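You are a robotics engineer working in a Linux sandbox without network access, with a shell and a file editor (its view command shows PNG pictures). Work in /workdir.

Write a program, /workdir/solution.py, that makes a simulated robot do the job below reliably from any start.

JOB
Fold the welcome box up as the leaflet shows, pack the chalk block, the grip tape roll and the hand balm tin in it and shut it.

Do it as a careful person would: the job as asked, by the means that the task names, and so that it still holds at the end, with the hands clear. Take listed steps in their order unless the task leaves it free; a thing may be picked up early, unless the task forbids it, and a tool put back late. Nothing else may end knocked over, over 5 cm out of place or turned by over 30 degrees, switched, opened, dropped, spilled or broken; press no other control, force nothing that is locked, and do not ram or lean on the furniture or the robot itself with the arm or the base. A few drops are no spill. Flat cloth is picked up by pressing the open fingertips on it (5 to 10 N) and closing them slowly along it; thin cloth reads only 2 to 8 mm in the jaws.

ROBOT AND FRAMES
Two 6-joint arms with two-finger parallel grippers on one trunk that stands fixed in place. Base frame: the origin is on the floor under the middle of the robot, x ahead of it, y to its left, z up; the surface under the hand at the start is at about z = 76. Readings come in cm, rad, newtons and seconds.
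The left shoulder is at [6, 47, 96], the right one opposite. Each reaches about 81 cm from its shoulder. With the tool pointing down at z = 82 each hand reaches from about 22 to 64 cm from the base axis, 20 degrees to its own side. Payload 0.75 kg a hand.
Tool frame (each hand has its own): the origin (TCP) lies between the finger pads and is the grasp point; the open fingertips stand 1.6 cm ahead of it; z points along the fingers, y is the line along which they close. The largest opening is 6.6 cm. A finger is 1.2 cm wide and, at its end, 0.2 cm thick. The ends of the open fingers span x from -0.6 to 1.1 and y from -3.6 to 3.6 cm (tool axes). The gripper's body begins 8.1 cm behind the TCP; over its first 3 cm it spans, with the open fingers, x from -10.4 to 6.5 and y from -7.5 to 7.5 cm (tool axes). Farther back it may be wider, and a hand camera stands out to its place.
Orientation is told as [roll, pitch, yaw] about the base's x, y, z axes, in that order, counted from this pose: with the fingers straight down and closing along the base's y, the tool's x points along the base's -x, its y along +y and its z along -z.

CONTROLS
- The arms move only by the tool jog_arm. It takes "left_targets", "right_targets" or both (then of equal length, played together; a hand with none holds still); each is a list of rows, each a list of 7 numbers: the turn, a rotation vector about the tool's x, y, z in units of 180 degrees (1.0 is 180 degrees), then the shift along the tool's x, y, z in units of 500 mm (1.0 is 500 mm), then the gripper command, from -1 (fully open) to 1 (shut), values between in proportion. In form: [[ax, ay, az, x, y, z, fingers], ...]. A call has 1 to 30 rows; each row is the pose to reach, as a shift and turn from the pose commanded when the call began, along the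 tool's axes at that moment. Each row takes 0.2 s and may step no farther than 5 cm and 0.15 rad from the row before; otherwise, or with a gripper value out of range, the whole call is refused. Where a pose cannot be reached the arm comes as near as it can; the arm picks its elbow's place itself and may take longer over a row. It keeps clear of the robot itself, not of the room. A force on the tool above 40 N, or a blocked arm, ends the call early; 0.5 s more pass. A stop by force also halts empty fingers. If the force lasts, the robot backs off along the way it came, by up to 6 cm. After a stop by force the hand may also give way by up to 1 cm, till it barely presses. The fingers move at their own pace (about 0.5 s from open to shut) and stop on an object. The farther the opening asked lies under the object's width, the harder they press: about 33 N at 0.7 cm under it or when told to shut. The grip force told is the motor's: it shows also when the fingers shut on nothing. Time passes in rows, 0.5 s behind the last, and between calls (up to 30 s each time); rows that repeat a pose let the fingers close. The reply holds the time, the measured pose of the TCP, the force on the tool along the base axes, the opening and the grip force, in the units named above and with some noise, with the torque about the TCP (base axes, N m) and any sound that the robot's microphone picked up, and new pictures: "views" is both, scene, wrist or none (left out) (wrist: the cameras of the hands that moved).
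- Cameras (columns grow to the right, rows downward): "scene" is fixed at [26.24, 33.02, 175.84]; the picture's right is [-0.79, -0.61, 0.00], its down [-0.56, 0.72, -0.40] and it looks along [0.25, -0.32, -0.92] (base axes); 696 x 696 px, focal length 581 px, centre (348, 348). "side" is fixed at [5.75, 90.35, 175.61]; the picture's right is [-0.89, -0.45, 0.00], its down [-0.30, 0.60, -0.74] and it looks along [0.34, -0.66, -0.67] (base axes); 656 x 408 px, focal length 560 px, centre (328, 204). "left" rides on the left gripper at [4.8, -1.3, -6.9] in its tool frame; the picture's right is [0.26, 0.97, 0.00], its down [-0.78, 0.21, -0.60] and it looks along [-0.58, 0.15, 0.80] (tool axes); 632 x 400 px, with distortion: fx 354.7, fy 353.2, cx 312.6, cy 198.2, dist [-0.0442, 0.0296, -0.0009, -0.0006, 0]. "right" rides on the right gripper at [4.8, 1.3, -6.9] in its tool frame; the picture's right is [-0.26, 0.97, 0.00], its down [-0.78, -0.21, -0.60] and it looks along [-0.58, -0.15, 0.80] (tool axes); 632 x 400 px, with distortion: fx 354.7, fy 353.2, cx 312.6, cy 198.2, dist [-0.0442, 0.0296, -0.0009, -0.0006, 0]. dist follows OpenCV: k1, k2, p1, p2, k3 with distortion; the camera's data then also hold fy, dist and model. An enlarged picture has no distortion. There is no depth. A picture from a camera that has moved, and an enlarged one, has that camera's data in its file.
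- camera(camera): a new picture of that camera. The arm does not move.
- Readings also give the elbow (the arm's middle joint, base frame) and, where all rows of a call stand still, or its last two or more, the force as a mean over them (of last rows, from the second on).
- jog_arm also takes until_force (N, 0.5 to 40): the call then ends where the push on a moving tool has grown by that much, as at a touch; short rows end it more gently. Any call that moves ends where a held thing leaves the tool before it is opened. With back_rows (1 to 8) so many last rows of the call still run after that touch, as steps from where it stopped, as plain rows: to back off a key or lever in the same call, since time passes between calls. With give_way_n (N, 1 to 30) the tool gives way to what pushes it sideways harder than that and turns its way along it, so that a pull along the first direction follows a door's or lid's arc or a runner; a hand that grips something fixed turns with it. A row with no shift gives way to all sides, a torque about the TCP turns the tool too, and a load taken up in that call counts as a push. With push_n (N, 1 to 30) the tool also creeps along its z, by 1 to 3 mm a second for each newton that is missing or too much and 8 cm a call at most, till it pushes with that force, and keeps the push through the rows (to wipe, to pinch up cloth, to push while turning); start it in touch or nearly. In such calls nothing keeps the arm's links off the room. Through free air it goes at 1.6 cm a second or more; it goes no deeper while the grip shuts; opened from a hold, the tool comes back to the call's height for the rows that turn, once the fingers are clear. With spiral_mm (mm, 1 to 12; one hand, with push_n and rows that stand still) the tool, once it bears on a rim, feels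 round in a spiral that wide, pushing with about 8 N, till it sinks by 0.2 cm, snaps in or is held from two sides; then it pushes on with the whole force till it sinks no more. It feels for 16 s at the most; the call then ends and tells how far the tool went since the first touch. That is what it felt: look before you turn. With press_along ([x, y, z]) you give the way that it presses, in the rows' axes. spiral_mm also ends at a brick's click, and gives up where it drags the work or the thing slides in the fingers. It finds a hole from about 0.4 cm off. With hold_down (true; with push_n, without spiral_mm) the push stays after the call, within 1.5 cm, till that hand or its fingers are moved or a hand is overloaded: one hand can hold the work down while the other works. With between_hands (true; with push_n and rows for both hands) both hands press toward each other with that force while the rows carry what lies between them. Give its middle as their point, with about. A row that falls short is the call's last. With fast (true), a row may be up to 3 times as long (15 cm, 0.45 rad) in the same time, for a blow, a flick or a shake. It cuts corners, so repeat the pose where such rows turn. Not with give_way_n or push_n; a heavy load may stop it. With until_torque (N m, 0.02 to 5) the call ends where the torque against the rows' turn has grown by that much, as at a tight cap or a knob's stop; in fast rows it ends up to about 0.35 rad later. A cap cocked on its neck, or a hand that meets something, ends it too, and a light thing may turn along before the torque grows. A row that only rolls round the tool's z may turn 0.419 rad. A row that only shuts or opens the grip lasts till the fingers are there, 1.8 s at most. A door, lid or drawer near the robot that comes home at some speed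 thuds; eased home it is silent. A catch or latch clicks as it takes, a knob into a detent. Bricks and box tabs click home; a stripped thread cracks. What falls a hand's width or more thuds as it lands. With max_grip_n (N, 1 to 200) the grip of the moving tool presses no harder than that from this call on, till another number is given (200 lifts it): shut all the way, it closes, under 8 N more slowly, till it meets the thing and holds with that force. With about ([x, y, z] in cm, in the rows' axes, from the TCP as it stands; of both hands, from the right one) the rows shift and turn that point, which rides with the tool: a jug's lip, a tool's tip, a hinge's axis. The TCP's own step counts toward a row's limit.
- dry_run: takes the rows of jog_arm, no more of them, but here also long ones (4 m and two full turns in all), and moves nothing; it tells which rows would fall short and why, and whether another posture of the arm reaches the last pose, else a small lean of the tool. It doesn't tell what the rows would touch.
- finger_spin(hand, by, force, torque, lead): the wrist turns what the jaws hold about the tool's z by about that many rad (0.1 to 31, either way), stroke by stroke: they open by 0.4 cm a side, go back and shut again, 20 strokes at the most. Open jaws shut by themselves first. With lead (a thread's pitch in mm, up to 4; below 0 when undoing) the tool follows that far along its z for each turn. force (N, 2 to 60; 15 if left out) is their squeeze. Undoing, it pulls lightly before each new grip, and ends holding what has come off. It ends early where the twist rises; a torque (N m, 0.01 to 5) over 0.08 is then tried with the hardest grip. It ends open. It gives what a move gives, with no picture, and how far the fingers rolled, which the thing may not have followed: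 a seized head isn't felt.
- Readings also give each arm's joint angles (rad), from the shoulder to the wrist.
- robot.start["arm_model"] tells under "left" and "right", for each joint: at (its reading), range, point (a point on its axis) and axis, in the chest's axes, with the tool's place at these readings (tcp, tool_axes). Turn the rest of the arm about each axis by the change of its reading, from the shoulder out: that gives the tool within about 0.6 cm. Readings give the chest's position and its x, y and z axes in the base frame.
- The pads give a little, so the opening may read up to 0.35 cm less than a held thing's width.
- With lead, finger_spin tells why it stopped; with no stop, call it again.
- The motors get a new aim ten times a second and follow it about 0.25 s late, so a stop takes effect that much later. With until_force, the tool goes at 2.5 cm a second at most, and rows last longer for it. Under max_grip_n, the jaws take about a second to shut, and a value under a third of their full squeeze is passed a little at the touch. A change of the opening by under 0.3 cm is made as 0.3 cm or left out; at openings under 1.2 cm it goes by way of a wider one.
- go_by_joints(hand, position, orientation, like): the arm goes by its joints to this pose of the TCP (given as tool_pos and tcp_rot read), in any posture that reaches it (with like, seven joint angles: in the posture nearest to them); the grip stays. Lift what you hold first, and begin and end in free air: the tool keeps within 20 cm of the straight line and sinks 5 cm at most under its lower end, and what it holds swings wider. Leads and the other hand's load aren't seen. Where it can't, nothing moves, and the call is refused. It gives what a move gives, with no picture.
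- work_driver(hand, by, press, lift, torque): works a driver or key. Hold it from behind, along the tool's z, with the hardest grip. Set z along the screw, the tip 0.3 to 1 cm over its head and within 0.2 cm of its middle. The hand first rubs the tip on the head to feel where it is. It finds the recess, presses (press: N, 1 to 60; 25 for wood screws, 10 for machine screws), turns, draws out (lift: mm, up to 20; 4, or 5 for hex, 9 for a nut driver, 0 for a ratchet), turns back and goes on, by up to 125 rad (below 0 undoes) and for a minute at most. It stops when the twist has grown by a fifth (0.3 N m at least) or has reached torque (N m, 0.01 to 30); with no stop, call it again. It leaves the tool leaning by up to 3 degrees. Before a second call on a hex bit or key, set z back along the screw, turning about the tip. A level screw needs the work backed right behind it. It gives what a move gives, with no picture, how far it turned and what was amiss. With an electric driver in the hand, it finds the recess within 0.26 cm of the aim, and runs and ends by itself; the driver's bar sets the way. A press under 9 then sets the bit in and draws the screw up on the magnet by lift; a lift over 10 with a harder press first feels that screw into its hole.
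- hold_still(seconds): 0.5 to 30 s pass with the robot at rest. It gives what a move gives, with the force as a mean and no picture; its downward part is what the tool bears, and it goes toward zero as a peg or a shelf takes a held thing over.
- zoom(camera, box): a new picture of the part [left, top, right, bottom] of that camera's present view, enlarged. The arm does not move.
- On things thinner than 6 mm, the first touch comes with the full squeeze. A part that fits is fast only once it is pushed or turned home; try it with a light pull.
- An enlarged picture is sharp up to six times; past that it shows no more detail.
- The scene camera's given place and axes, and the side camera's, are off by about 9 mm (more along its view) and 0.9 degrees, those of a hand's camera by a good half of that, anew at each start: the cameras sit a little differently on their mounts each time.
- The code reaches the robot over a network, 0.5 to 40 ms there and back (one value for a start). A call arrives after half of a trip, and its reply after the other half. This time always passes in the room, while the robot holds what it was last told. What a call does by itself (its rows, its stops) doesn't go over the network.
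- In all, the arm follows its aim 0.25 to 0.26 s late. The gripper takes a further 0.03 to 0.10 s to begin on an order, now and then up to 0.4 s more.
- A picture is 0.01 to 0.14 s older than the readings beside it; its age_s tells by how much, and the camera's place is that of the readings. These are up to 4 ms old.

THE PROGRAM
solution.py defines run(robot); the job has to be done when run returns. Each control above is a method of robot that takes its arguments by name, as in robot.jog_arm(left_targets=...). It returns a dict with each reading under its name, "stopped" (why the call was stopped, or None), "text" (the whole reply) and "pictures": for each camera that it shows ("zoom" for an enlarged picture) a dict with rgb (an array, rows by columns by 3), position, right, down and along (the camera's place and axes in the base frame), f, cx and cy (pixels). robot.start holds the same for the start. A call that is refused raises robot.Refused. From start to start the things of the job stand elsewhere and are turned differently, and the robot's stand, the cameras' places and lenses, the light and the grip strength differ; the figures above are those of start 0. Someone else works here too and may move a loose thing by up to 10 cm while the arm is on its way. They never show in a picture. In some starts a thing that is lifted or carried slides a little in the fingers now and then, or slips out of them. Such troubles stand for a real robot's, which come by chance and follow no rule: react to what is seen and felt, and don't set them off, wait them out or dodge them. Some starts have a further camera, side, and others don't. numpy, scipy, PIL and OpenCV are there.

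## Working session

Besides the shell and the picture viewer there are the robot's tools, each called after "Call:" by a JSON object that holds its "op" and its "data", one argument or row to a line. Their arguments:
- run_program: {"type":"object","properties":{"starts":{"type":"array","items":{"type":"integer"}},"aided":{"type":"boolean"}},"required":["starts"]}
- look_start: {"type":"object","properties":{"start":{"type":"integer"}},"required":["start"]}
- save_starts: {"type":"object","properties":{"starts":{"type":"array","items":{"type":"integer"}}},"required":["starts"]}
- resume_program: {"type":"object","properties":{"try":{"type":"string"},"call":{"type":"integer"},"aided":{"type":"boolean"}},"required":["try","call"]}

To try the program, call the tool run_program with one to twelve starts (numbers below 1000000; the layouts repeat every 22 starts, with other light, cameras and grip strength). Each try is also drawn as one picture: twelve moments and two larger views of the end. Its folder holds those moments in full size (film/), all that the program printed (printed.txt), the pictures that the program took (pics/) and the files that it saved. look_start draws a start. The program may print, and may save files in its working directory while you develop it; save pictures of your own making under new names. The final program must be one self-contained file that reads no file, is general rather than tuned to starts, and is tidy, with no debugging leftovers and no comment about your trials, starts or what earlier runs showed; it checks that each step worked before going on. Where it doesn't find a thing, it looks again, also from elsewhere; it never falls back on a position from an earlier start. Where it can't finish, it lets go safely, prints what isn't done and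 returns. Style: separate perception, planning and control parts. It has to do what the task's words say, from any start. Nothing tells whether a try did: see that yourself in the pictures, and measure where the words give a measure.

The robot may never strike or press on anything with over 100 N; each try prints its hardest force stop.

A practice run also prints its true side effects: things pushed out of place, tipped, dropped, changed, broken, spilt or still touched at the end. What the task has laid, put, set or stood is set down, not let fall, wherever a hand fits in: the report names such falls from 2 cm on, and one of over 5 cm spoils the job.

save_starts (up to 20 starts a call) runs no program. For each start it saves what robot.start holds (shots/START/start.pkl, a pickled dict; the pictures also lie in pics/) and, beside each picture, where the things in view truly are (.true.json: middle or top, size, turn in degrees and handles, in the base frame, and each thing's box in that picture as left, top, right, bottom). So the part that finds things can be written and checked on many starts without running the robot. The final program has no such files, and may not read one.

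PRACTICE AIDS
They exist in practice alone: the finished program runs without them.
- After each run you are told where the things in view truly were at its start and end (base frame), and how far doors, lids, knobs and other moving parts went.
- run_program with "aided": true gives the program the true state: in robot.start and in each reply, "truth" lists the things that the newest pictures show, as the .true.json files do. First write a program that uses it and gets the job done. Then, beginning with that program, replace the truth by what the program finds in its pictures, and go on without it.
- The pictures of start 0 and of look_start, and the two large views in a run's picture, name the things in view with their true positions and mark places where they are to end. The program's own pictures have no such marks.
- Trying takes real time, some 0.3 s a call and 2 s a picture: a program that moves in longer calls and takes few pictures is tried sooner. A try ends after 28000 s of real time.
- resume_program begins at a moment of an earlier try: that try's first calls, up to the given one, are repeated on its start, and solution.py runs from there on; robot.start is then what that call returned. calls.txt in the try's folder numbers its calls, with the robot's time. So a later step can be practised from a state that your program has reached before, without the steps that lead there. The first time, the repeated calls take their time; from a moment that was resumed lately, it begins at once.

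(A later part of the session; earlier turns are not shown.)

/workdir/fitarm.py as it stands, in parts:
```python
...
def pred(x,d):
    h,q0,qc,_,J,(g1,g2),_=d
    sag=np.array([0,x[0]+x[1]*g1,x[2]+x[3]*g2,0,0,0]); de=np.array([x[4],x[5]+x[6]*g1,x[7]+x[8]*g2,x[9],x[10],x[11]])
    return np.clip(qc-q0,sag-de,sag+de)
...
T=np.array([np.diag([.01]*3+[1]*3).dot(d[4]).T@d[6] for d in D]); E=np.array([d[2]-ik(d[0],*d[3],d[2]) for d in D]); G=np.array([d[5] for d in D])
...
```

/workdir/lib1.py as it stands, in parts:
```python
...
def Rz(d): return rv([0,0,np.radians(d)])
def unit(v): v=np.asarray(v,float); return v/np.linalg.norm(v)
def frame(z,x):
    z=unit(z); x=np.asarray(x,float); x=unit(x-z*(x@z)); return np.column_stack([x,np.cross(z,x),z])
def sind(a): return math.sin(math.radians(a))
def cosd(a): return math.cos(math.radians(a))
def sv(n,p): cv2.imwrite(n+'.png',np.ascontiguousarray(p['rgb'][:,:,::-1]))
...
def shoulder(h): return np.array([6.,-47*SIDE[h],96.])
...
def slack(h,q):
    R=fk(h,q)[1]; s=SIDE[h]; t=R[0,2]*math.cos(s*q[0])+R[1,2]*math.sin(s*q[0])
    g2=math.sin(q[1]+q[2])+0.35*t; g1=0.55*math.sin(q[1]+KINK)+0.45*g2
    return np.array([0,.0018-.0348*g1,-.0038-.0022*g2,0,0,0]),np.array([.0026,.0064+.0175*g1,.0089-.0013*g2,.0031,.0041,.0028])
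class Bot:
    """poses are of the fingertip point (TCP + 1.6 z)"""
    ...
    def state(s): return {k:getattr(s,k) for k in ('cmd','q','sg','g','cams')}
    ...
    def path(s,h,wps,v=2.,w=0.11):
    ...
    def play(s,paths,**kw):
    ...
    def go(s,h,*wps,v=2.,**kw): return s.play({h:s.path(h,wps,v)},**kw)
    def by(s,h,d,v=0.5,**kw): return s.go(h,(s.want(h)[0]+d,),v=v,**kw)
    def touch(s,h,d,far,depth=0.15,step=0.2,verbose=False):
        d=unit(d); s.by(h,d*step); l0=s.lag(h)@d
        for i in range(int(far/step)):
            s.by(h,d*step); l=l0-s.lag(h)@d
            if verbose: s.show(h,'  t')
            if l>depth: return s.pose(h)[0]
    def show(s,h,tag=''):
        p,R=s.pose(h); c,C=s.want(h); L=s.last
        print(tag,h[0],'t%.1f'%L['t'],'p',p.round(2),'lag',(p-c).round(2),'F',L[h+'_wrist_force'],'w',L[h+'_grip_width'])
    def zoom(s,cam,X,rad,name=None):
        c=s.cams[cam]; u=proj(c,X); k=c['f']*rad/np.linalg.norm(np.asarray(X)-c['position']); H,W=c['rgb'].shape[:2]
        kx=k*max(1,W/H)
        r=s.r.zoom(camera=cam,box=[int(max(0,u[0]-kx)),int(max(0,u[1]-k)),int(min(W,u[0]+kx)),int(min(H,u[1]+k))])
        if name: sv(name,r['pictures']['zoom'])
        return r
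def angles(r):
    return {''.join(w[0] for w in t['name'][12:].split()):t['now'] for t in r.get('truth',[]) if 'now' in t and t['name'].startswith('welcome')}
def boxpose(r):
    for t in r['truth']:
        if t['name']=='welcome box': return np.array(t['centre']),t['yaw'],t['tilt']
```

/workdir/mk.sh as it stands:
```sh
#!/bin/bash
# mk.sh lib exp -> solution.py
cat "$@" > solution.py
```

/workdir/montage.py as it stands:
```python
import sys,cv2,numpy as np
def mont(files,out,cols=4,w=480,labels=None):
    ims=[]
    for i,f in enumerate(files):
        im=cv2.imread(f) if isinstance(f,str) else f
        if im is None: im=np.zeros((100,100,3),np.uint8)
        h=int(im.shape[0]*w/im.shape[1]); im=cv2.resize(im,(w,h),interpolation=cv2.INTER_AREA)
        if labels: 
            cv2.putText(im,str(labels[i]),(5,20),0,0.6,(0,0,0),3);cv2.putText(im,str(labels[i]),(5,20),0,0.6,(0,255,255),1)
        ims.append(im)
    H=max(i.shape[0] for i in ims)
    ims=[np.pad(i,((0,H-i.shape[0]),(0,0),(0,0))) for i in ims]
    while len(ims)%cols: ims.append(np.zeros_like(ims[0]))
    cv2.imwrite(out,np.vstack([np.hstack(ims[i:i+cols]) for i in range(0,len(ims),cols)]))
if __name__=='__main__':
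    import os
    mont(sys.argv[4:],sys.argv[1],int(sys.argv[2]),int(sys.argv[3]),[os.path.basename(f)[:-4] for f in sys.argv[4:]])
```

Call:
{"op": "run_program", "data": {
  "starts": [0],
  "aided": true
}}

```text
start 0: the program ran to its end; ended at 38 s after 168 calls; force stops 0; side effects: welcome is still touched; picture: runs/011_start0/film.png
truly, at the start (base frame, cm): welcome box middle [43.4, 12.1, 76.1], turned -54.0 degrees; chalk block middle [54.4, -19.2, 78.3], turned 165.0 degrees; welcome box inside top [43.6, 12.2, 76.3], turned -54.0 degrees; grip tape roll middle [45.9, -16.3, 78.1], turned 161.0 degrees; hand balm tin middle [37.3, -13.4, 78.1], turned 161.0 degrees; welcome box left front ear middle [29.4, 15.1, 76.1], turned to -0.0 degrees (shut 90.0, open 0.0); welcome box inner wall middle [31.9, 3.6, 76.1], turned to 0.0 degrees (shut 90.0, open 0.0); welcome box wall top middle [33.9, 5.1, 76.1], turned to 0.0 degrees (shut 90.0, open 0.0); goods board middle [45.9, -16.3, 76.4], turned 161.0 degrees; welcome box front wall middle [35.9, 6.6, 76.1], turned to -0.0 degrees (shut 90.0, open 0.0); welcome box right front ear middle [42.1, -2.3, 76.1], turned to -0.0 degrees (shut 90.0, open 0.0); welcome box left side middle [37.0, 20.8, 76.1], turned to 0.0 degrees (shut 90.0, open 0.0); table box left latch middle [58.7, -32.7, 87.9], turned to 148.0 degrees (shut 0.0, open 150.0); welcome box right side middle [49.8, 3.4, 76.1], turned to -0.0 degrees (shut 90.0, open 0.0); welcome box left back ear middle [44.5, 26.3, 76.1], turned to 0.0 degrees (shut 90.0, open 0.0); welcome box back wall middle [51.0, 17.6, 76.1], turned to -0.0 degrees (shut 90.0, open 0.0)
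truly, at the end (base frame, cm): welcome box middle [44.9, 11.9, 76.1], turned -61.0 degrees; chalk block middle [54.4, -19.2, 78.3], turned 165.0 degrees; welcome box inside top [45.1, 12.0, 76.3], turned -61.0 degrees; grip tape roll middle [45.9, -16.3, 78.1], turned 161.0 degrees; hand balm tin middle [37.3, -13.4, 78.1], turned 161.0 degrees; welcome box left side middle [39.7, 21.4, 76.2], turned to 1.2 degrees (shut 90.0, open 0.0); welcome box right side middle [50.2, 2.5, 76.2], turned to 0.0 degrees (shut 90.0, open 0.0); welcome box front wall middle [36.8, 7.4, 76.2], turned to 0.0 degrees (shut 90.0, open 0.0); welcome box right front ear middle [41.8, -2.1, 76.2], turned to 0.0 degrees (shut 90.0, open 0.0); welcome box left back ear middle [47.8, 25.9, 76.2], turned to 0.0 degrees (shut 90.0, open 0.0); welcome box wall top middle [34.6, 6.2, 76.2], turned to -0.0 degrees (shut 90.0, open 0.0); welcome box left front ear middle [31.4, 16.8, 76.2], turned to 0.0 degrees (shut 90.0, open 0.0); welcome box inner wall middle [32.4, 5.1, 76.2], turned to -0.0 degrees (shut 90.0, open 0.0); welcome box right back ear middle [58.2, 7.0, 76.2], turned to 0.0 degrees (shut 90.0, open 0.0); welcome box back wall middle [53.1, 16.4, 76.1], turned to 0.0 degrees (shut 90.0, open 0.0); welcome box left lid wing middle [56.3, 29.4, 76.2], turned to -0.0 degrees (shut 90.0, open 0.0)
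truly, parts that move: welcome box left front ear turns from 90 (shut) to 0 (open) degrees: -0 at the start, -0 to -0 on the way, 0 at the end; welcome box inner wall turns from 90 (shut) to 0 (open) degrees: 0 at the start, 0 to 0 on the way, -0 at the end; welcome box wall top turns from 90 (shut) to 0 (open) degrees: 0 at the start, 0 to 0 on the way, -0 at the end; welcome box front wall turns from 90 (shut) to 0 (open) degrees: -0 at the start, -0 to -0 on the way, 0 at the end; welcome box right front ear turns from 90 (shut) to 0 (open) degrees: -0 at the start, -0 to -0 on the way, 0 at the end; welcome box left side turns from 90 (shut) to 0 (open) degrees: 0 at the start, 0 to 1.5 on the way, 1.2 at the end; table box left latch turns from 0 (shut) to 150 (open) degrees: 148 at the start, 148 to 148 on the way, 148 at the end; welcome box right side turns from 90 (shut) to 0 (open) degrees: -0 at the start, -0 to -0 on the way, 0 at the end
y 5 [83.7, 83.7, 83.7, 77.4]
y 20 [83.7, 83.7, 83.7, 77.4]
tilt 0 [24.1, 24.1]
tilt 15 [27.8, 27.8]
tilt 30 [30.2, 30.2]
tilt 45 [31.8, 31.8]
 r t17.4 p [44.07  6.38 76.58] lag [0.16 0.09 0.48] F [-10.3, -15.7, 8.2] w 0.0
 l t19.4 p [37.4  25.36 76.93] lag [-0.08  0.01 -0.07] F [-1.0, 0.7, 3.5] w 0.0
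  t l t20.9 p [37.31 25.27 76.58] lag [-0.17 -0.08 -0.02] F [-4.0, 0.8, 4.7] w 0.0
  t l t21.7 p [37.27 25.3  76.33] lag [-0.21 -0.05 -0.07] F [-7.9, 2.9, 5.9] w 0.0
  t l t22.6 p [37.47 25.2  76.32] lag [-0.02 -0.15  0.12] F [-9.3, 3.5, 5.6] w 0.0
 l t23.6 p [37.6  25.15 76.36] lag [ 0.14 -0.05  0.03] F [2.0, 1.6, -5.9] w 0.0
down {} (array([43.6, 12.3, 76.1]), -54.0, 0)
  t l t25.4 p [37.86 24.83 76.43] lag [ 0.16 -0.04  0.1 ] F [-6.7, 4.7, 4.1] w 0.0
  t l t26.1 p [37.92 24.64 76.38] lag [ 0.1  -0.07  0.05] F [-7.1, 5.6, 4.4] w 0.0
  t l t26.9 p [38.08 24.53 76.46] lag [ 0.14 -0.02  0.13] F [-7.8, 5.7, 5.3] w 0.0
  t l t27.6 p [38.19 24.36 76.39] lag [ 0.13 -0.02  0.06] F [-7.8, 4.9, 4.4] w 0.0
  t l t28.4 p [38.28 24.09 76.43] lag [ 0.11 -0.13  0.1 ] F [-6.1, 4.9, 5.0] w 0.0
  t l t29.2 p [38.42 23.94 76.4 ] lag [ 0.14 -0.12  0.07] F [-6.3, 5.1, 4.3] w 0.0
  t l t29.9 p [38.55 23.89 76.37] lag [ 0.14 -0.02  0.05] F [-8.8, 5.8, 5.3] w 0.0
  t l t30.7 p [38.62 23.75 76.34] lag [0.1  0.01 0.02] F [-7.3, 6.0, 5.0] w 0.0
  t l t31.4 p [38.77 23.65 76.37] lag [0.13 0.07 0.05] F [-8.8, 6.5, 5.2] w 0.0
  t l t32.2 p [38.86 23.46 76.34] lag [0.1  0.04 0.02] F [-7.2, 6.2, 4.8] w 0.0
  t l t33.0 p [39.   23.35 76.33] lag [0.13 0.09 0.01] F [-8.1, 7.2, 4.6] w 0.0
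  t l t33.7 p [39.12 23.22 76.29] lag [ 0.13  0.13 -0.03] F [-8.8, 7.2, 4.8] w 0.0
  t l t34.5 p [39.19 23.14 76.23] lag [ 0.08  0.21 -0.09] F [-9.0, 8.2, 5.4] w 0.0
edge {} (array([44.8, 12. , 76.1]), -61.0, 0)
 l t35.5 p [39.27 23.09 76.47] lag [ 0.13  0.2  -0.15] F [2.5, 2.3, -7.2] w 0.0
up {'ls': 1.2} (array([44.9, 11.9, 76.1]), -61.0, 0)
 l t36.3 p [39.38 22.76 76.94] lag [ 0.18 -0.04  0.01] F [1.1, 0.2, -5.6] w 0.0
up {'ls': 1.2} (array([44.9, 11.9, 76.1]), -61.0, 0)
 l t37.1 p [39.42 22.52 77.28] lag [ 0.12 -0.15  0.05] F [0.1, -1.7, -5.9] w 0.0
up {'ls': 1.2} (array([44.9, 11.9, 76.1]), -61.0, 0)
 l t37.9 p [39.6  22.41 77.63] lag [ 0.16 -0.07  0.1 ] F [0.4, -0.2, -6.3] w 0.0
up {'ls': 1.2} (array([44.9, 11.9, 76.1]), -61.0, 0)
```

```bash
cd /workdir
cat > e.py <<'E'
def run(robot):
    b=Bot(robot); c,yaw,_=boxpose(robot.start); c[2]=76; B=Rz(yaw); W=lambda x,y,z:c+B@[x,y,z]
    k=[0]
    def look(tag,X=(-10,0,2),rad=9):
        k[0]+=1; r=b.zoom('scene',W(*X),rad,'k%02d'%k[0]); print(tag,{a:v for a,v in angles(r).items() if abs(v)>0.5},boxpose(r))
    P=W(5,0,0.3); d=unit((P-shoulder('right'))*[1,1,0]); RR=frame(d*sind(38)-EZ*cosd(38),-d)
    RL=B@frame([sind(35),0,-cosd(35)],[0,-1,0])
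    b.play({'right':b.path('right',[(P+[0,0,14],RR,1)]),'left':b.path('left',[(W(-14.5,0,14),RL,1)])})
    b.go('right',(P+[0,0,1.],))
    b.touch('right',-EZ,2.5,0.6); b.show('right')
    b.go('left',(W(-14.2,0,.8),)); b.show('left')
    p=b.touch('left',-EZ,2.5,0.1)
    b.go('left',(p,)); b.show('left')
    p=b.touch('left',B[:,0],2,0.15,verbose=True); look('edge')
    for i in range(4):
        b.by('left',B@[0.06*i+0.1,0,0.3]); b.show('left'); look('up')
    pickle.dump(b.state(),open('st.pkl','wb'))
E
./mk.sh lib1.py e.py
```

```text
(no output)
```

Call:
{"op": "run_program", "data": {
  "starts": [0],
  "aided": true
}}

```text
start 0: the program ran to its end; ended at 31 s after 37 calls; force stops 0; side effects: welcome is still touched; picture: runs/012_start0/film.png
truly, at the start (base frame, cm): welcome box middle [43.4, 12.1, 76.1], turned -54.0 degrees; chalk block middle [54.4, -19.2, 78.3], turned 165.0 degrees; welcome box inside top [43.6, 12.2, 76.3], turned -54.0 degrees; grip tape roll middle [45.9, -16.3, 78.1], turned 161.0 degrees; hand balm tin middle [37.3, -13.4, 78.1], turned 161.0 degrees; welcome box left front ear middle [29.4, 15.1, 76.1], turned to -0.0 degrees (shut 90.0, open 0.0); welcome box inner wall middle [31.9, 3.6, 76.1], turned to 0.0 degrees (shut 90.0, open 0.0); welcome box wall top middle [33.9, 5.1, 76.1], turned to 0.0 degrees (shut 90.0, open 0.0); goods board middle [45.9, -16.3, 76.4], turned 161.0 degrees; welcome box front wall middle [35.9, 6.6, 76.1], turned to -0.0 degrees (shut 90.0, open 0.0); welcome box right front ear middle [42.1, -2.3, 76.1], turned to -0.0 degrees (shut 90.0, open 0.0); welcome box left side middle [37.0, 20.8, 76.1], turned to 0.0 degrees (shut 90.0, open 0.0); table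 box left latch middle [58.7, -32.7, 87.9], turned to 148.0 degrees (shut 0.0, open 150.0); welcome box right side middle [49.8, 3.4, 76.1], turned to -0.0 degrees (shut 90.0, open 0.0); welcome box left back ear middle [44.5, 26.3, 76.1], turned to 0.0 degrees (shut 90.0, open 0.0); welcome box back wall middle [51.0, 17.6, 76.1], turned to -0.0 degrees (shut 90.0, open 0.0)
truly, at the end (base frame, cm): welcome box middle [43.9, 12.2, 76.1], turned -53.0 degrees; chalk block middle [54.4, -19.2, 78.3], turned 165.0 degrees; welcome box inside top [44.0, 12.3, 76.3], turned -53.0 degrees; grip tape roll middle [45.9, -16.3, 78.1], turned 161.0 degrees; hand balm tin middle [37.3, -13.4, 78.1], turned 161.0 degrees; welcome box left side middle [37.4, 20.9, 76.1], turned to -0.0 degrees (shut 90.0, open 0.0); welcome box right side middle [50.4, 3.6, 76.2], turned to 0.0 degrees (shut 90.0, open 0.0); welcome box left front ear middle [29.8, 15.1, 76.2], turned to 0.0 degrees (shut 90.0, open 0.0); welcome box front wall middle [36.4, 6.6, 76.2], turned to 0.0 degrees (shut 90.0, open 0.0); welcome box left back ear middle [44.9, 26.4, 76.1], turned to 0.0 degrees (shut 90.0, open 0.0); welcome box right front ear middle [42.8, -2.1, 76.2], turned to 0.0 degrees (shut 90.0, open 0.0); welcome box right back ear middle [57.8, 9.1, 76.2], turned to 0.0 degrees (shut 90.0, open 0.0); welcome box back wall middle [51.4, 17.8, 76.1], turned to 0.0 degrees (shut 90.0, open 0.0); welcome box wall top middle [34.5, 5.1, 76.2], turned to -0.0 degrees (shut 90.0, open 0.0); welcome box inner wall middle [32.5, 3.7, 76.2], turned to -0.0 degrees (shut 90.0, open 0.0); welcome box left lid wing middle [52.8, 31.1, 76.2], turned to -0.0 degrees (shut 90.0, open 0.0)
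truly, parts that move: welcome box left front ear turns from 90 (shut) to 0 (open) degrees: -0 at the start, -0 to -0 on the way, 0 at the end; welcome box inner wall turns from 90 (shut) to 0 (open) degrees: 0 at the start, 0 to 0 on the way, -0 at the end; welcome box wall top turns from 90 (shut) to 0 (open) degrees: 0 at the start, 0 to 0 on the way, -0 at the end; welcome box front wall turns from 90 (shut) to 0 (open) degrees: -0 at the start, -0 to -0 on the way, 0 at the end; welcome box right front ear turns from 90 (shut) to 0 (open) degrees: -0 at the start, -0 to -0 on the way, 0 at the end; welcome box left side turns from 90 (shut) to 0 (open) degrees: 0 at the start, 0 to 0 on the way, -0 at the end; table box left latch turns from 0 (shut) to 150 (open) degrees: 148 at the start, 148 to 148 on the way, 148 at the end; welcome box right side turns from 90 (shut) to 0 (open) degrees: -0 at the start, -0 to -0 on the way, 0 at the end
 r t13.7 p [46.61  8.24 76.57] lag [0.27 0.19 0.87] F [-12.4, -15.1, 9.8] w 0.0
 l t15.8 p [35.17 23.48 76.94] lag [ 0.12 -0.11  0.14] F [-5.8, 3.9, 5.9] w 0.0
 l t19.2 p [35.43 23.44 76.59] lag [ 0.17 -0.03  0.08] F [0.8, 1.0, -9.4] w 0.0
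  t l t20.9 p [35.58 23.17 76.64] lag [0.09 0.02 0.13] F [-6.8, 5.5, 3.7] w 0.0
  t l t21.7 p [35.71 22.97 76.66] lag [ 0.1  -0.02  0.15] F [-7.4, 4.8, 3.9] w 0.0
  t l t22.4 p [35.83 22.74 76.61] lag [ 0.1  -0.09  0.1 ] F [-7.6, 4.6, 4.2] w 0.0
  t l t23.2 p [35.99 22.58 76.59] lag [ 0.15 -0.09  0.08] F [-6.4, 5.4, 4.8] w 0.0
  t l t23.9 p [36.12 22.44 76.66] lag [ 0.16 -0.06  0.15] F [-7.6, 4.3, 4.5] w 0.0
  t l t24.7 p [36.15 22.29 76.65] lag [ 0.07 -0.05  0.14] F [-6.6, 6.2, 5.1] w 0.0
  t l t25.4 p [36.38 22.11 76.59] lag [ 0.18 -0.07  0.08] F [-7.4, 5.4, 4.8] w 0.0
  t l t26.2 p [36.47 22.06 76.57] lag [0.15 0.03 0.06] F [-8.2, 6.2, 4.6] w 0.0
  t l t26.9 p [36.46 21.98 76.5 ] lag [ 0.02  0.12 -0.01] F [-8.6, 8.3, 5.4] w 0.0
  t l t27.7 p [36.53 21.86 76.49] lag [-0.02  0.16 -0.02] F [-9.0, 8.4, 4.8] w 0.0
edge {} (array([43.8, 12.3, 76.1]), -53.0, 0)
 l t28.7 p [36.54 21.76 76.57] lag [-0.07  0.14 -0.24] F [0.3, 3.6, -6.4] w 0.0
up {} (array([43.9, 12.2, 76.1]), -53.0, 0)
 l t29.6 p [36.82 21.42 77.22] lag [ 0.12 -0.07  0.11] F [1.1, 2.6, -7.6] w 0.0
up {} (array([43.9, 12.2, 76.1]), -53.0, 0)
 l t30.4 p [36.91 21.19 77.53] lag [ 0.08 -0.12  0.12] F [0.6, 1.9, -6.9] w 0.0
up {} (array([43.9, 12.2, 76.1]), -53.0, 0)
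 l t31.2 p [37.09 21.02 77.8 ] lag [ 0.1  -0.06  0.09] F [1.1, 1.8, -7.7] w 0.0
up {} (array([43.9, 12.2, 76.1]), -53.0, 0)
```

```bash
cd /workdir/runs/012_start0; python3 ../../montage.py ../../v/a.png 3 600 k01.png k02.png k03.png
```

```text
(no output)
```

View /workdir/v/a.png

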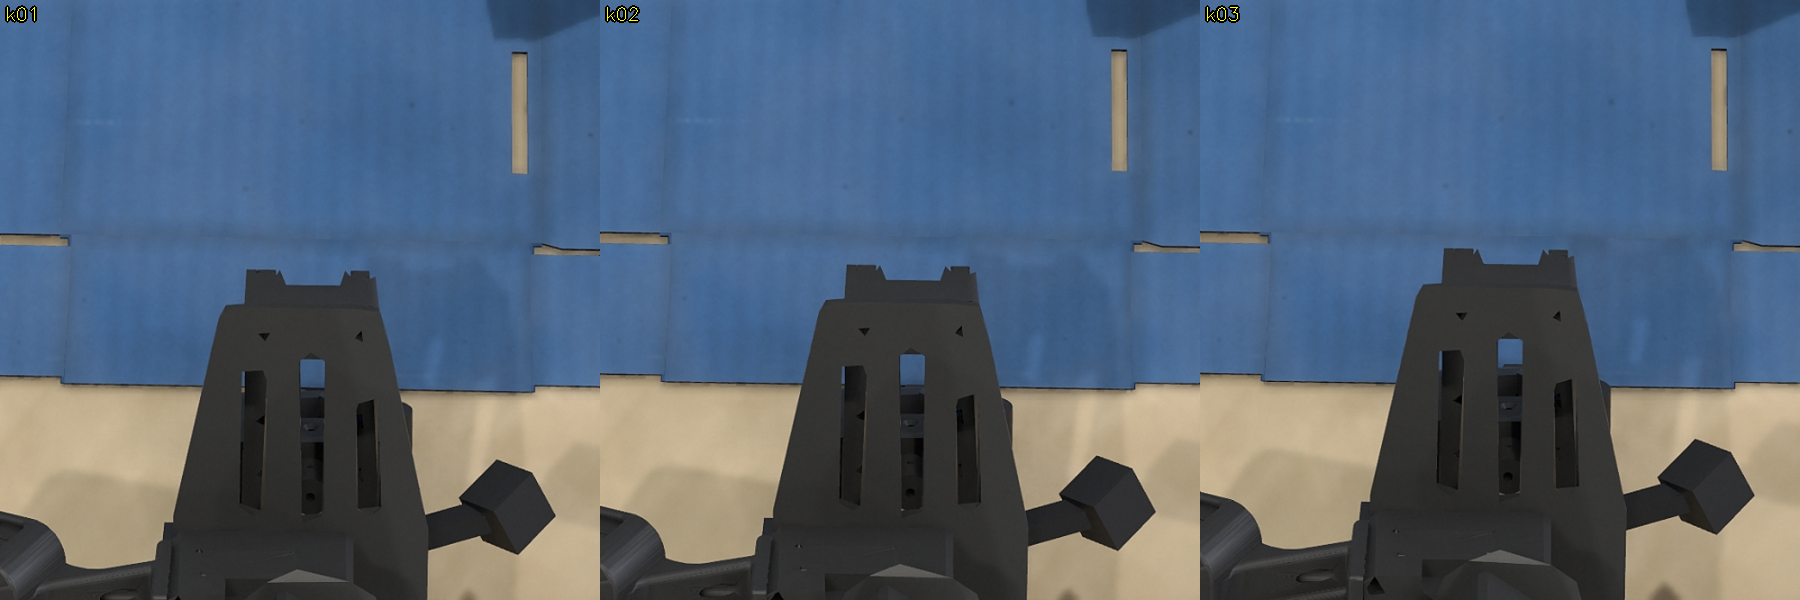

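```bash
cd /workdir && cat > e.py <<'E'
def run(robot):
    b=Bot(robot); c,yaw,_=boxpose(robot.start); c[2]=76; B=Rz(yaw); W=lambda x,y,z:c+B@[x,y,z]
    k=[0]
    def look(tag):
        k[0]+=1; r=robot.camera(camera='left'); sv('k%02d'%k[0],r['pictures']['left']); print(k[0],tag,{a:v for a,v in angles(r).items() if abs(v)>0.5},boxpose(r)); return r
    P=W(6,0,0.3); d=unit((P-shoulder('right'))*[1,1,0]); RR=frame(d*sind(38)-EZ*cosd(38),-d)
    RL=B@frame([sind(20),0,-cosd(20)],[0,-1,0])
    b.play({'right':b.path('right',[(P+[0,0,14],RR,1)]),'left':b.path('left',[(W(-12.5,0,14),RL,-1)])})
    b.go('right',(P+[0,0,1.],))
    b.touch('right',-EZ,2.5,0.2); b.by('right',-EZ*1.2-d*0.2); b.show('right')
    for tilt in (20,35,8):
        RL=B@frame([sind(tilt),0,-cosd(tilt)],[0,-1,0]); o=B@[cosd(tilt),0,sind(tilt)]*3.3
        b.go('left',(W(-14.2,0,2.)+o,RL))
        c,yaw,_=boxpose(look('above')); c[2]=76; B=Rz(yaw)
        b.go('left',(W(-14.2,0,.8)+o,RL))
        p=b.touch('left',-EZ,2.5,0.1); print('table at',(p-o)[2])
        b.go('left',(p-EZ*0.1,)); b.show('left')
        b.by('left',B[:,0]*0.6)
        p=b.touch('left',B[:,0],2,0.25,verbose=True); look('edge')
        for i in range(3):
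            b.by('left',B@[0.1*i+0.15,0,0.4],v=0.15); b.show('left'); r=look('up')
        if angles(r).get('ls',0)>8: break
    pickle.dump(b.state(),open('st.pkl','wb'))
E
./mk.sh lib1.py e.py
```

```text
(no output)
```

Call:
{"op": "run_program", "data": {
  "starts": [0],
  "aided": true
}}

```text
start 0: the program ran to its end; ended at 63 s after 76 calls; force stops 0; side effects: welcome is still touched; welcome left side is still touched; picture: runs/013_start0/film.png
truly, at the start (base frame, cm): welcome box middle [43.4, 12.1, 76.1], turned -54.0 degrees; chalk block middle [54.4, -19.2, 78.3], turned 165.0 degrees; welcome box inside top [43.6, 12.2, 76.3], turned -54.0 degrees; grip tape roll middle [45.9, -16.3, 78.1], turned 161.0 degrees; hand balm tin middle [37.3, -13.4, 78.1], turned 161.0 degrees; welcome box left front ear middle [29.4, 15.1, 76.1], turned to -0.0 degrees (shut 90.0, open 0.0); welcome box inner wall middle [31.9, 3.6, 76.1], turned to 0.0 degrees (shut 90.0, open 0.0); welcome box wall top middle [33.9, 5.1, 76.1], turned to 0.0 degrees (shut 90.0, open 0.0); goods board middle [45.9, -16.3, 76.4], turned 161.0 degrees; welcome box front wall middle [35.9, 6.6, 76.1], turned to -0.0 degrees (shut 90.0, open 0.0); welcome box right front ear middle [42.1, -2.3, 76.1], turned to -0.0 degrees (shut 90.0, open 0.0); welcome box left side middle [37.0, 20.8, 76.1], turned to 0.0 degrees (shut 90.0, open 0.0); table box left latch middle [58.7, -32.7, 87.9], turned to 148.0 degrees (shut 0.0, open 150.0); welcome box right side middle [49.8, 3.4, 76.1], turned to -0.0 degrees (shut 90.0, open 0.0); welcome box left back ear middle [44.5, 26.3, 76.1], turned to 0.0 degrees (shut 90.0, open 0.0); welcome box back wall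 middle [51.0, 17.6, 76.1], turned to -0.0 degrees (shut 90.0, open 0.0)
truly, at the end (base frame, cm): welcome box middle [44.6, 11.6, 76.2], turned -53.0 degrees; chalk block middle [54.4, -19.2, 78.3], turned 165.0 degrees; welcome box inside top [44.7, 11.7, 76.4], turned -53.0 degrees; grip tape roll middle [45.9, -16.3, 78.1], turned 161.0 degrees; hand balm tin middle [37.3, -13.4, 78.1], turned 161.0 degrees; welcome box left side middle [38.0, 20.2, 76.6], turned to 8.2 degrees (shut 90.0, open 0.0); welcome box right side middle [51.1, 3.0, 76.1], turned to 0.4 degrees (shut 90.0, open 0.0); welcome box left front ear middle [30.4, 14.4, 76.6], turned to -0.0 degrees (shut 90.0, open 0.0); welcome box right front ear middle [43.5, -2.7, 76.2], turned to 0.0 degrees (shut 90.0, open 0.0); welcome box left back ear middle [45.4, 25.8, 76.6], turned to 0.0 degrees (shut 90.0, open 0.0); welcome box front wall middle [37.1, 6.0, 76.2], turned to 0.0 degrees (shut 90.0, open 0.0); welcome box right back ear middle [58.5, 8.7, 76.2], turned to 0.0 degrees (shut 90.0, open 0.0); welcome box back wall middle [52.0, 17.3, 76.2], turned to 0.2 degrees (shut 90.0, open 0.0); welcome box wall top middle [35.2, 4.5, 76.2], turned to -0.0 degrees (shut 90.0, open 0.0); welcome box inner wall middle [33.2, 3.0, 76.2], turned to -0.0 degrees (shut 90.0, open 0.0); welcome box left lid wing middle [53.2, 30.6, 76.3], turned to -0.0 degrees (shut 90.0, open 0.0)
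truly, parts that move: welcome box left front ear turns from 90 (shut) to 0 (open) degrees: -0 at the start, -0 to -0 on the way, -0 at the end; welcome box inner wall turns from 90 (shut) to 0 (open) degrees: 0 at the start, 0 to 0 on the way, -0 at the end; welcome box wall top turns from 90 (shut) to 0 (open) degrees: 0 at the start, 0 to 0 on the way, -0 at the end; welcome box front wall turns from 90 (shut) to 0 (open) degrees: -0 at the start, -0 to -0 on the way, 0 at the end; welcome box right front ear turns from 90 (shut) to 0 (open) degrees: -0 at the start, -0 to -0 on the way, 0 at the end; welcome box left side turns from 90 (shut) to 0 (open) degrees: 0 at the start, 0 to 8.2 on the way, 8.2 at the end; table box left latch turns from 0 (shut) to 150 (open) degrees: 148 at the start, 148 to 148 on the way, 148 at the end; welcome box right side turns from 90 (shut) to 0 (open) degrees: -0 at the start, -0 to 0.4 on the way, 0.4 at the end
1  0.06] F [-13.1, 12.2, 8.9] w 6.59
2 edge {} (array([43.7, 12.4, 76.1]), -54.0, 0)
 l t26.8 p [37.78 20.49 77.12] lag [-0.22  0.25 -0.29] F [-4.1, 4.9, -10.1] w 6.59
3 up {'ls': 1.2} (array([43.7, 12.3, 76.1]), -53.0, 0)
 l t28.2 p [37.79 20.46 77.24] lag [-0.36  0.42 -0.57] F [-4.7, 5.6, -10.7] w 6.59
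4 up {'ls': 3.0} (array([43.8, 12.3, 76.1]), -53.0, 0)
 l t29.6 p [37.99 20.29 77.48] lag [-0.37  0.54 -0.72] F [-5.0, 6.3, -10.7] w 6.59
5 up {'ls': 6.0} (array([44. , 12.1, 76.2]), -53.0, 0)
6 above {} (array([44. , 12.1, 76.1]), -53.0, 0)
table at 76.43411600097473
 l t36.1 p [37.4  20.9  78.45] lag [ 0.14 -0.2   0.22] F [-0.4, 2.4, -5.6] w 6.59
  t l t38.9 p [38.01 20.18 78.31] lag [ 0.15 -0.11  0.08] F [-6.6, 5.2, 4.9] w 6.59
  t l t39.6 p [38.13 20.05 78.32] lag [ 0.15 -0.09  0.09] F [-7.0, 5.2, 3.8] w 6.59
  t l t40.4 p [38.25 19.89 78.35] lag [ 0.15 -0.09  0.12] F [-7.4, 6.4, 4.5] w 6.59
  t l t41.1 p [38.35 19.76 78.38] lag [ 0.13 -0.06  0.15] F [-7.7, 6.3, 4.3] w 6.59
  t l t41.9 p [38.44 19.71 78.3 ] lag [0.1  0.05 0.07] F [-6.7, 6.5, 4.9] w 6.59
  t l t42.6 p [38.47 19.69 78.23] lag [0.01 0.19 0.01] F [-10.7, 10.7, 5.6] w 6.59
7 edge {} (array([44. , 12.1, 76.1]), -53.0, 0)
 l t44.0 p [38.52 19.68 78.3 ] lag [-0.04  0.3  -0.33] F [1.7, 4.4, -7.0] w 6.59
8 up {'ls': 1.7} (array([44. , 12.1, 76.1]), -53.0, 0)
 l t45.4 p [38.49 19.66 78.41] lag [-0.21  0.48 -0.61] F [-1.4, 6.9, -8.0] w 6.59
9 up {'ls': 4.2} (array([44. , 12.1, 76.1]), -53.0, 0)
 l t46.9 p [38.64 19.43 78.64] lag [-0.27  0.53 -0.79] F [-2.3, 6.7, -6.6] w 6.59
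10 up {'ls': 6.9} (array([44.3, 11.9, 76.2]), -53.0, 0)
11 above {} (array([44.3, 11.9, 76.1]), -53.0, 0)
table at 76.05706010838698
 l t54.4 p [37.7  20.68 76.5 ] lag [-0.02  0.03  0.08] F [5.2, -4.0, -6.4] w 6.59
  t l t57.1 p [38.3  20.07 76.51] lag [-0.02  0.22  0.09] F [-10.2, 10.4, 9.5] w 6.59
  t l t57.8 p [38.32 20.03 76.48] lag [-0.12  0.35  0.07] F [-13.2, 14.8, 9.3] w 6.59
  t l t58.6 p [38.33 20.02 76.46] lag [-0.22  0.49  0.05] F [-15.1, 16.1, 11.1] w 6.59
12 edge {} (array([44.3, 11.9, 76.1]), -53.0, 0)
 l t60.0 p [38.33 19.96 76.56] lag [-0.31  0.55 -0.25] F [-7.9, 8.3, -6.2] w 6.59
13 up {'ls': 1.9} (array([44.3, 11.9, 76.1]), -53.0, 0)
 l t61.4 p [38.42 19.86 76.82] lag [-0.38  0.65 -0.4 ] F [-8.4, 10.7, -8.0] w 6.59
14 up {'ls': 5.3} (array([44.4, 11.8, 76.2]), -53.0, 0)
 l t62.8 p [38.56 19.65 77.15] lag [-0.45  0.72 -0.47] F [-10.0, 11.3, -7.2] w 6.59
15 up {'ls': 8.2} (array([44.6, 11.6, 76.2]), -53.0, 0)
```

```bash
cd /workdir/runs/013_start0; head -12 printed.txt; python3 ../../montage.py ../../v/a.png 3 632 k01.png k02.png k05.png k06.png k07.png k10.png k11.png k12.png k15.png
```

```text
 r t13.0 p [47.17  7.46 76.54] lag [0.37 0.37 1.44] F [0.8, 1.2, 11.9] w 0.0
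1 above {} (array([43.7, 12.3, 76.1]), -54.0, 0)
table at 75.97669804294102
 l t21.2 p [37.07 21.52 77.08] lag [-0.02  0.03  0.08] F [5.6, -5.9, -7.8] w 6.59
  t l t23.9 p [37.74 20.67 77.09] lag [ 0.06 -0.01  0.08] F [-8.6, 7.8, 4.5] w 6.59
  t l t24.6 p [37.77 20.62 77.07] lag [-0.03  0.1   0.07] F [-10.6, 11.0, 7.5] w 6.59
  t l t25.4 p [37.78 20.57 77.06] lag [-0.13  0.21  0.06] F [-13.1, 12.2, 8.9] w 6.59
2 edge {} (array([43.7, 12.4, 76.1]), -54.0, 0)
 l t26.8 p [37.78 20.49 77.12] lag [-0.22  0.25 -0.29] F [-4.1, 4.9, -10.1] w 6.59
3 up {'ls': 1.2} (array([43.7, 12.3, 76.1]), -53.0, 0)
 l t28.2 p [37.79 20.46 77.24] lag [-0.36  0.42 -0.57] F [-4.7, 5.6, -10.7] w 6.59
4 up {'ls': 3.0} (array([43.8, 12.3, 76.1]), -53.0, 0)
```

View /workdir/v/a.png

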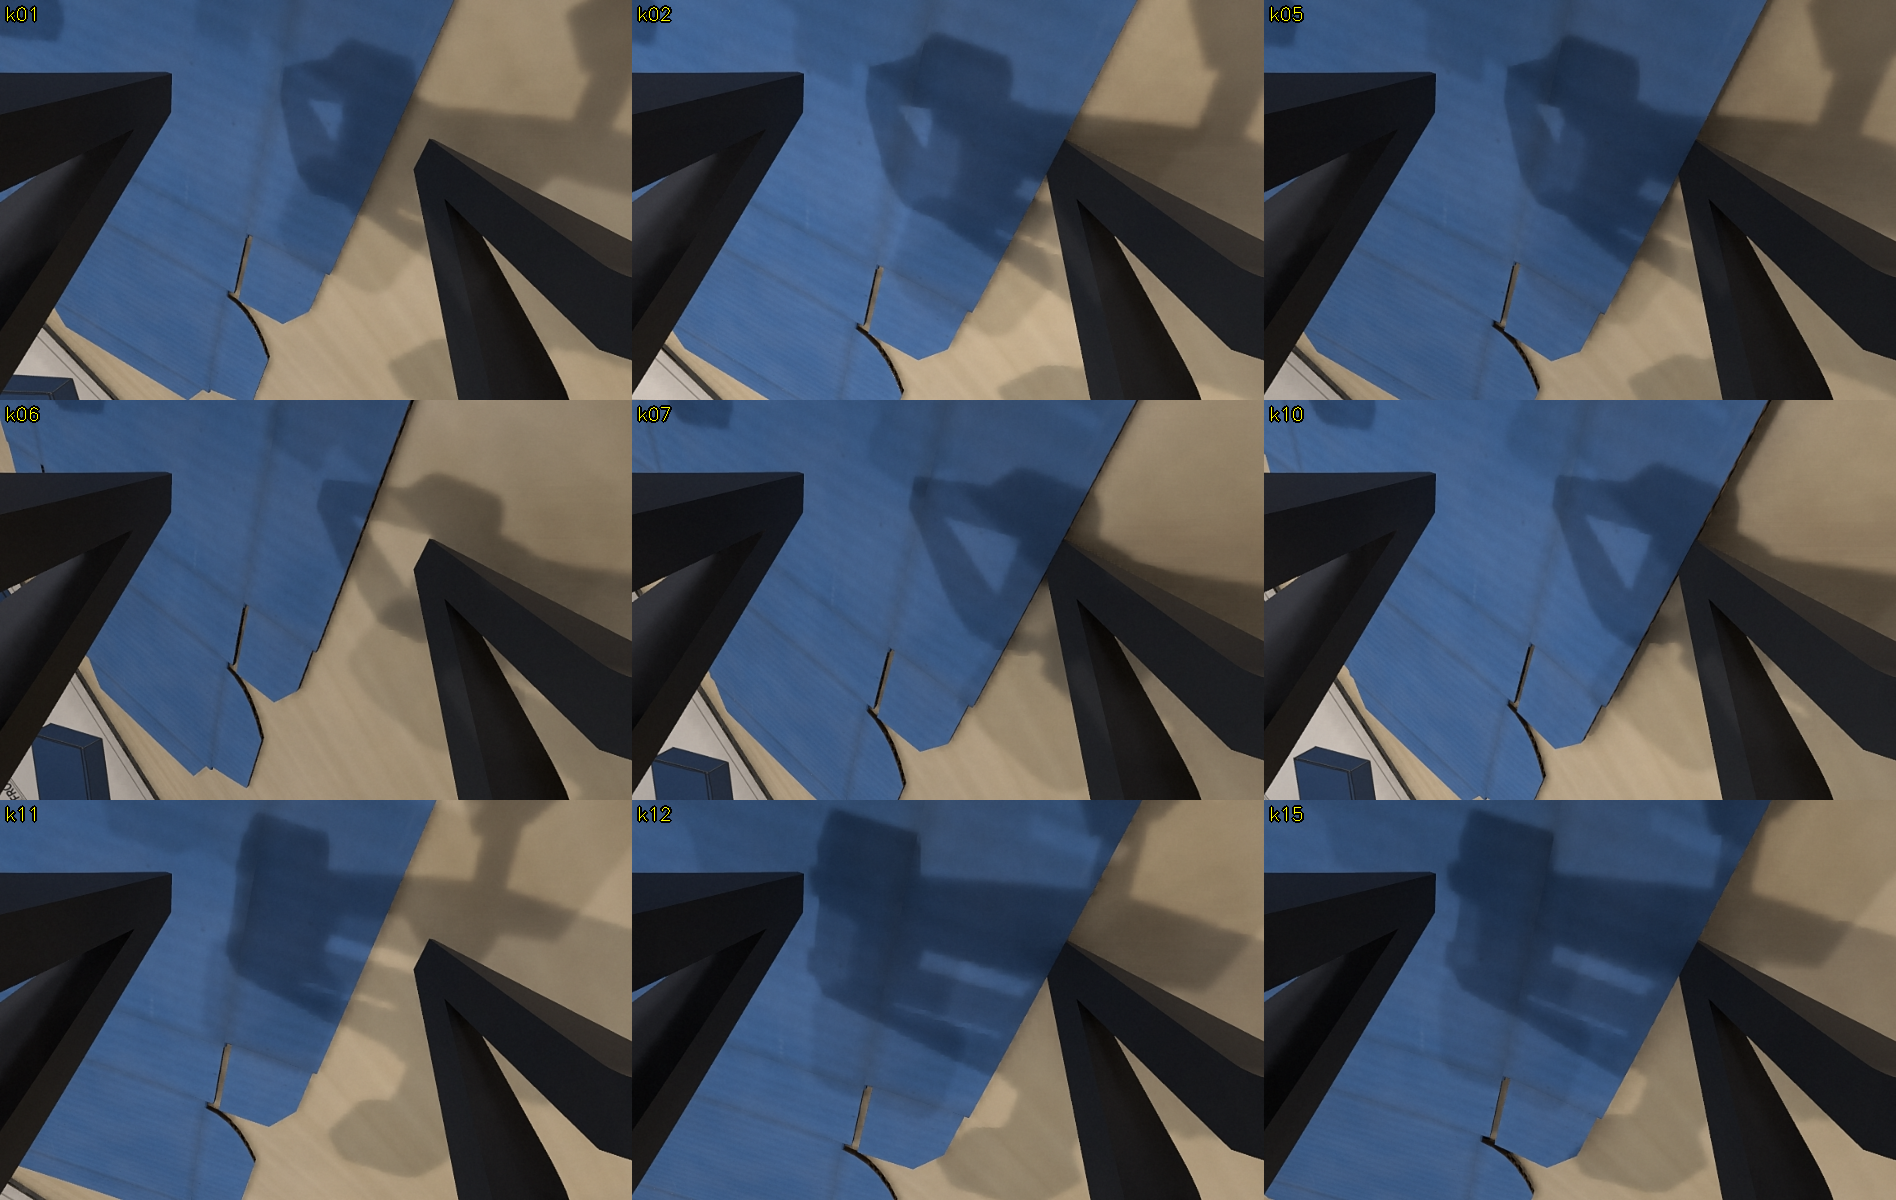

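```bash
cd /workdir && cat >> fitarm.py <<'E'
print('---')
E=np.array([pred(x,d) for d in D])
for j in range(6):
    Tf=np.array([0.01*d[4][:3,j]@d[6][:3] for d in D]); Tm=np.array([d[4][3:,j]@d[6][3:] for d in D])
    A=np.column_stack([E[:,j],Tm,E[:,j]*0+1,G]); c=np.linalg.lstsq(A,Tf,rcond=None)[0]; print(j,c,(Tf-A@c).std(),Tf.std())
print('dls')
for j in range(6):
    A=np.column_stack([E[:,j],E[:,j]*0+1,G]); c=np.linalg.lstsq(A,T[:,j],rcond=None)[0]; print(j,c,(T[:,j]-A@c).std(),T[:,j].std())
def res2(k):
    o=[]
    for d,e,g in zip(D,E,G):
        J=np.diag([.01]*3+[1]*3).dot(d[4]); t=k[:6]*e+np.array([0,k[6]*g[0],k[7]*g[1],0,0,0])
        w=J@np.linalg.solve(J.T@J+k[8]**2*np.eye(6),-t); o.append((w-d[6])*[1,1,1,k[9]*0,0,0])
    return np.ravel(o)
r=least_squares(res2,[100,100,100,30,30,10,1,1,0.01,0]); print(r.x,r.fun.reshape(-1,6).std(0),np.std([d[6] for d in D],0))
E
python3 fitarm.py | sed -n '/---/,$p'
```

```text
---
0 [-68.7524  -2.3827   1.8434  -0.8991  -1.2815] 0.5380595497915437 0.6020997074970086
1 [-40.2461  -2.2532  -5.5936   2.8783   3.617 ] 1.1165758223072808 1.3930377509293494
2 [-371.5233   -1.5099   -4.9136    4.601    -0.0238] 1.0854263012799334 3.188490810733762
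3 [26.2474  0.4179 -0.3952  0.2381  0.2485] 0.27444377739138814 0.2804159159567912
4 [-45.8689  -2.1077 -11.0672  10.747    4.3121] 1.6306635240454737 1.99229844922204
5 [0. 0. 0. 0. 0.] 0.0 0.0
dls
0 [-59.3946   2.0456  -0.827   -1.5151] 0.5501010895903831 0.5818016547399781
1 [-38.7188  -5.0981   3.0404   3.0186] 1.17262888491108 1.2966792699096574
2 [-377.3152   -4.5573    4.5329   -0.3858] 1.0945121071206614 3.094608738396125
3 [-11.0432  -0.4099   0.2462   0.2583] 0.28017787374930536 0.2831263640725409
4 [ 30.1695 -11.0192  10.7212   4.2726] 1.6368669279271961 1.9336992349586344
5 [-7.4212  0.0773 -0.0231 -0.0597] 0.03543395344437115 0.04105843076106773
[ 76.802  128.4645 234.6661 -11.3486  60.4771   7.6807   2.9763   1.1006  -0.066    0.    ] [1.9387 1.4224 1.4581 0.     0.     0.    ] [8.2667 6.0229 4.4399 0.1923 0.2359 0.0858]
```

```bash
cd /workdir && cat > e.py <<'E'
def run(robot):
    b=Bot(robot); c,yaw,_=boxpose(robot.start); c[2]=76; B=Rz(yaw); W=lambda x,y,z:c+B@[x,y,z]
    k=[0]
    def look(tag):
        nonlocal c,B
        k[0]+=1; r=robot.camera(camera='left'); sv('k%02d'%k[0],r['pictures']['left']); bp=boxpose(r); print(k[0],tag,{a:v for a,v in angles(r).items() if abs(v)>0.5},bp)
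        if bp: c=np.r_[bp[0][:2],76]; B=Rz(bp[1])
        return r
    P=W(6,0,0.3); d=unit((P-shoulder('right'))*[1,1,0]); RR=frame(d*sind(38)-EZ*cosd(38),-d)
    tilt=28
    RL=B@frame([sind(tilt),0,-cosd(tilt)],[0,-1,0]); o=B@[cosd(tilt),0,sind(tilt)]*3.3
    b.play({'right':b.path('right',[(P+[0,0,14],RR,1)]),'left':b.path('left',[(W(-12.5,0,14),RL,-1)])})
    b.go('right',(P+[0,0,1.],))
    b.touch('right',-EZ,2.5,0.2); b.by('right',-EZ*2.2-d*0.5); b.show('right')
    b.go('left',(W(-14.2,0,2.)+o,RL)); look('above')
    b.go('left',(W(-14.,0,.8)+o,RL))
    p=b.touch('left',-EZ,2.5,0.1); print('table at',(p-o)[2])
    b.go('left',(p-EZ*0.1,))
    b.by('left',B[:,0]*0.4)
    p=b.touch('left',B[:,0],2,0.15); look('edge'); off=p-W(-12.96,0,0); print('off',B.T@(off-o))
    arc=lambda a,r=4.1:W(-8.65-r*cosd(a),0,r*sind(a))+off
    for a in (12,24,36,48):
        b.go('left',*[(arc(x),) for x in np.arange(a-9,a+1,3)]); b.show('left'); look('arc %d'%a)
    b.by('left',-B[:,0]*1.2); look('released')
    pickle.dump((b.state(),c,B,off,o),open('st.pkl','wb'))
E
./mk.sh lib1.py e.py
```

```text
(no output)
```

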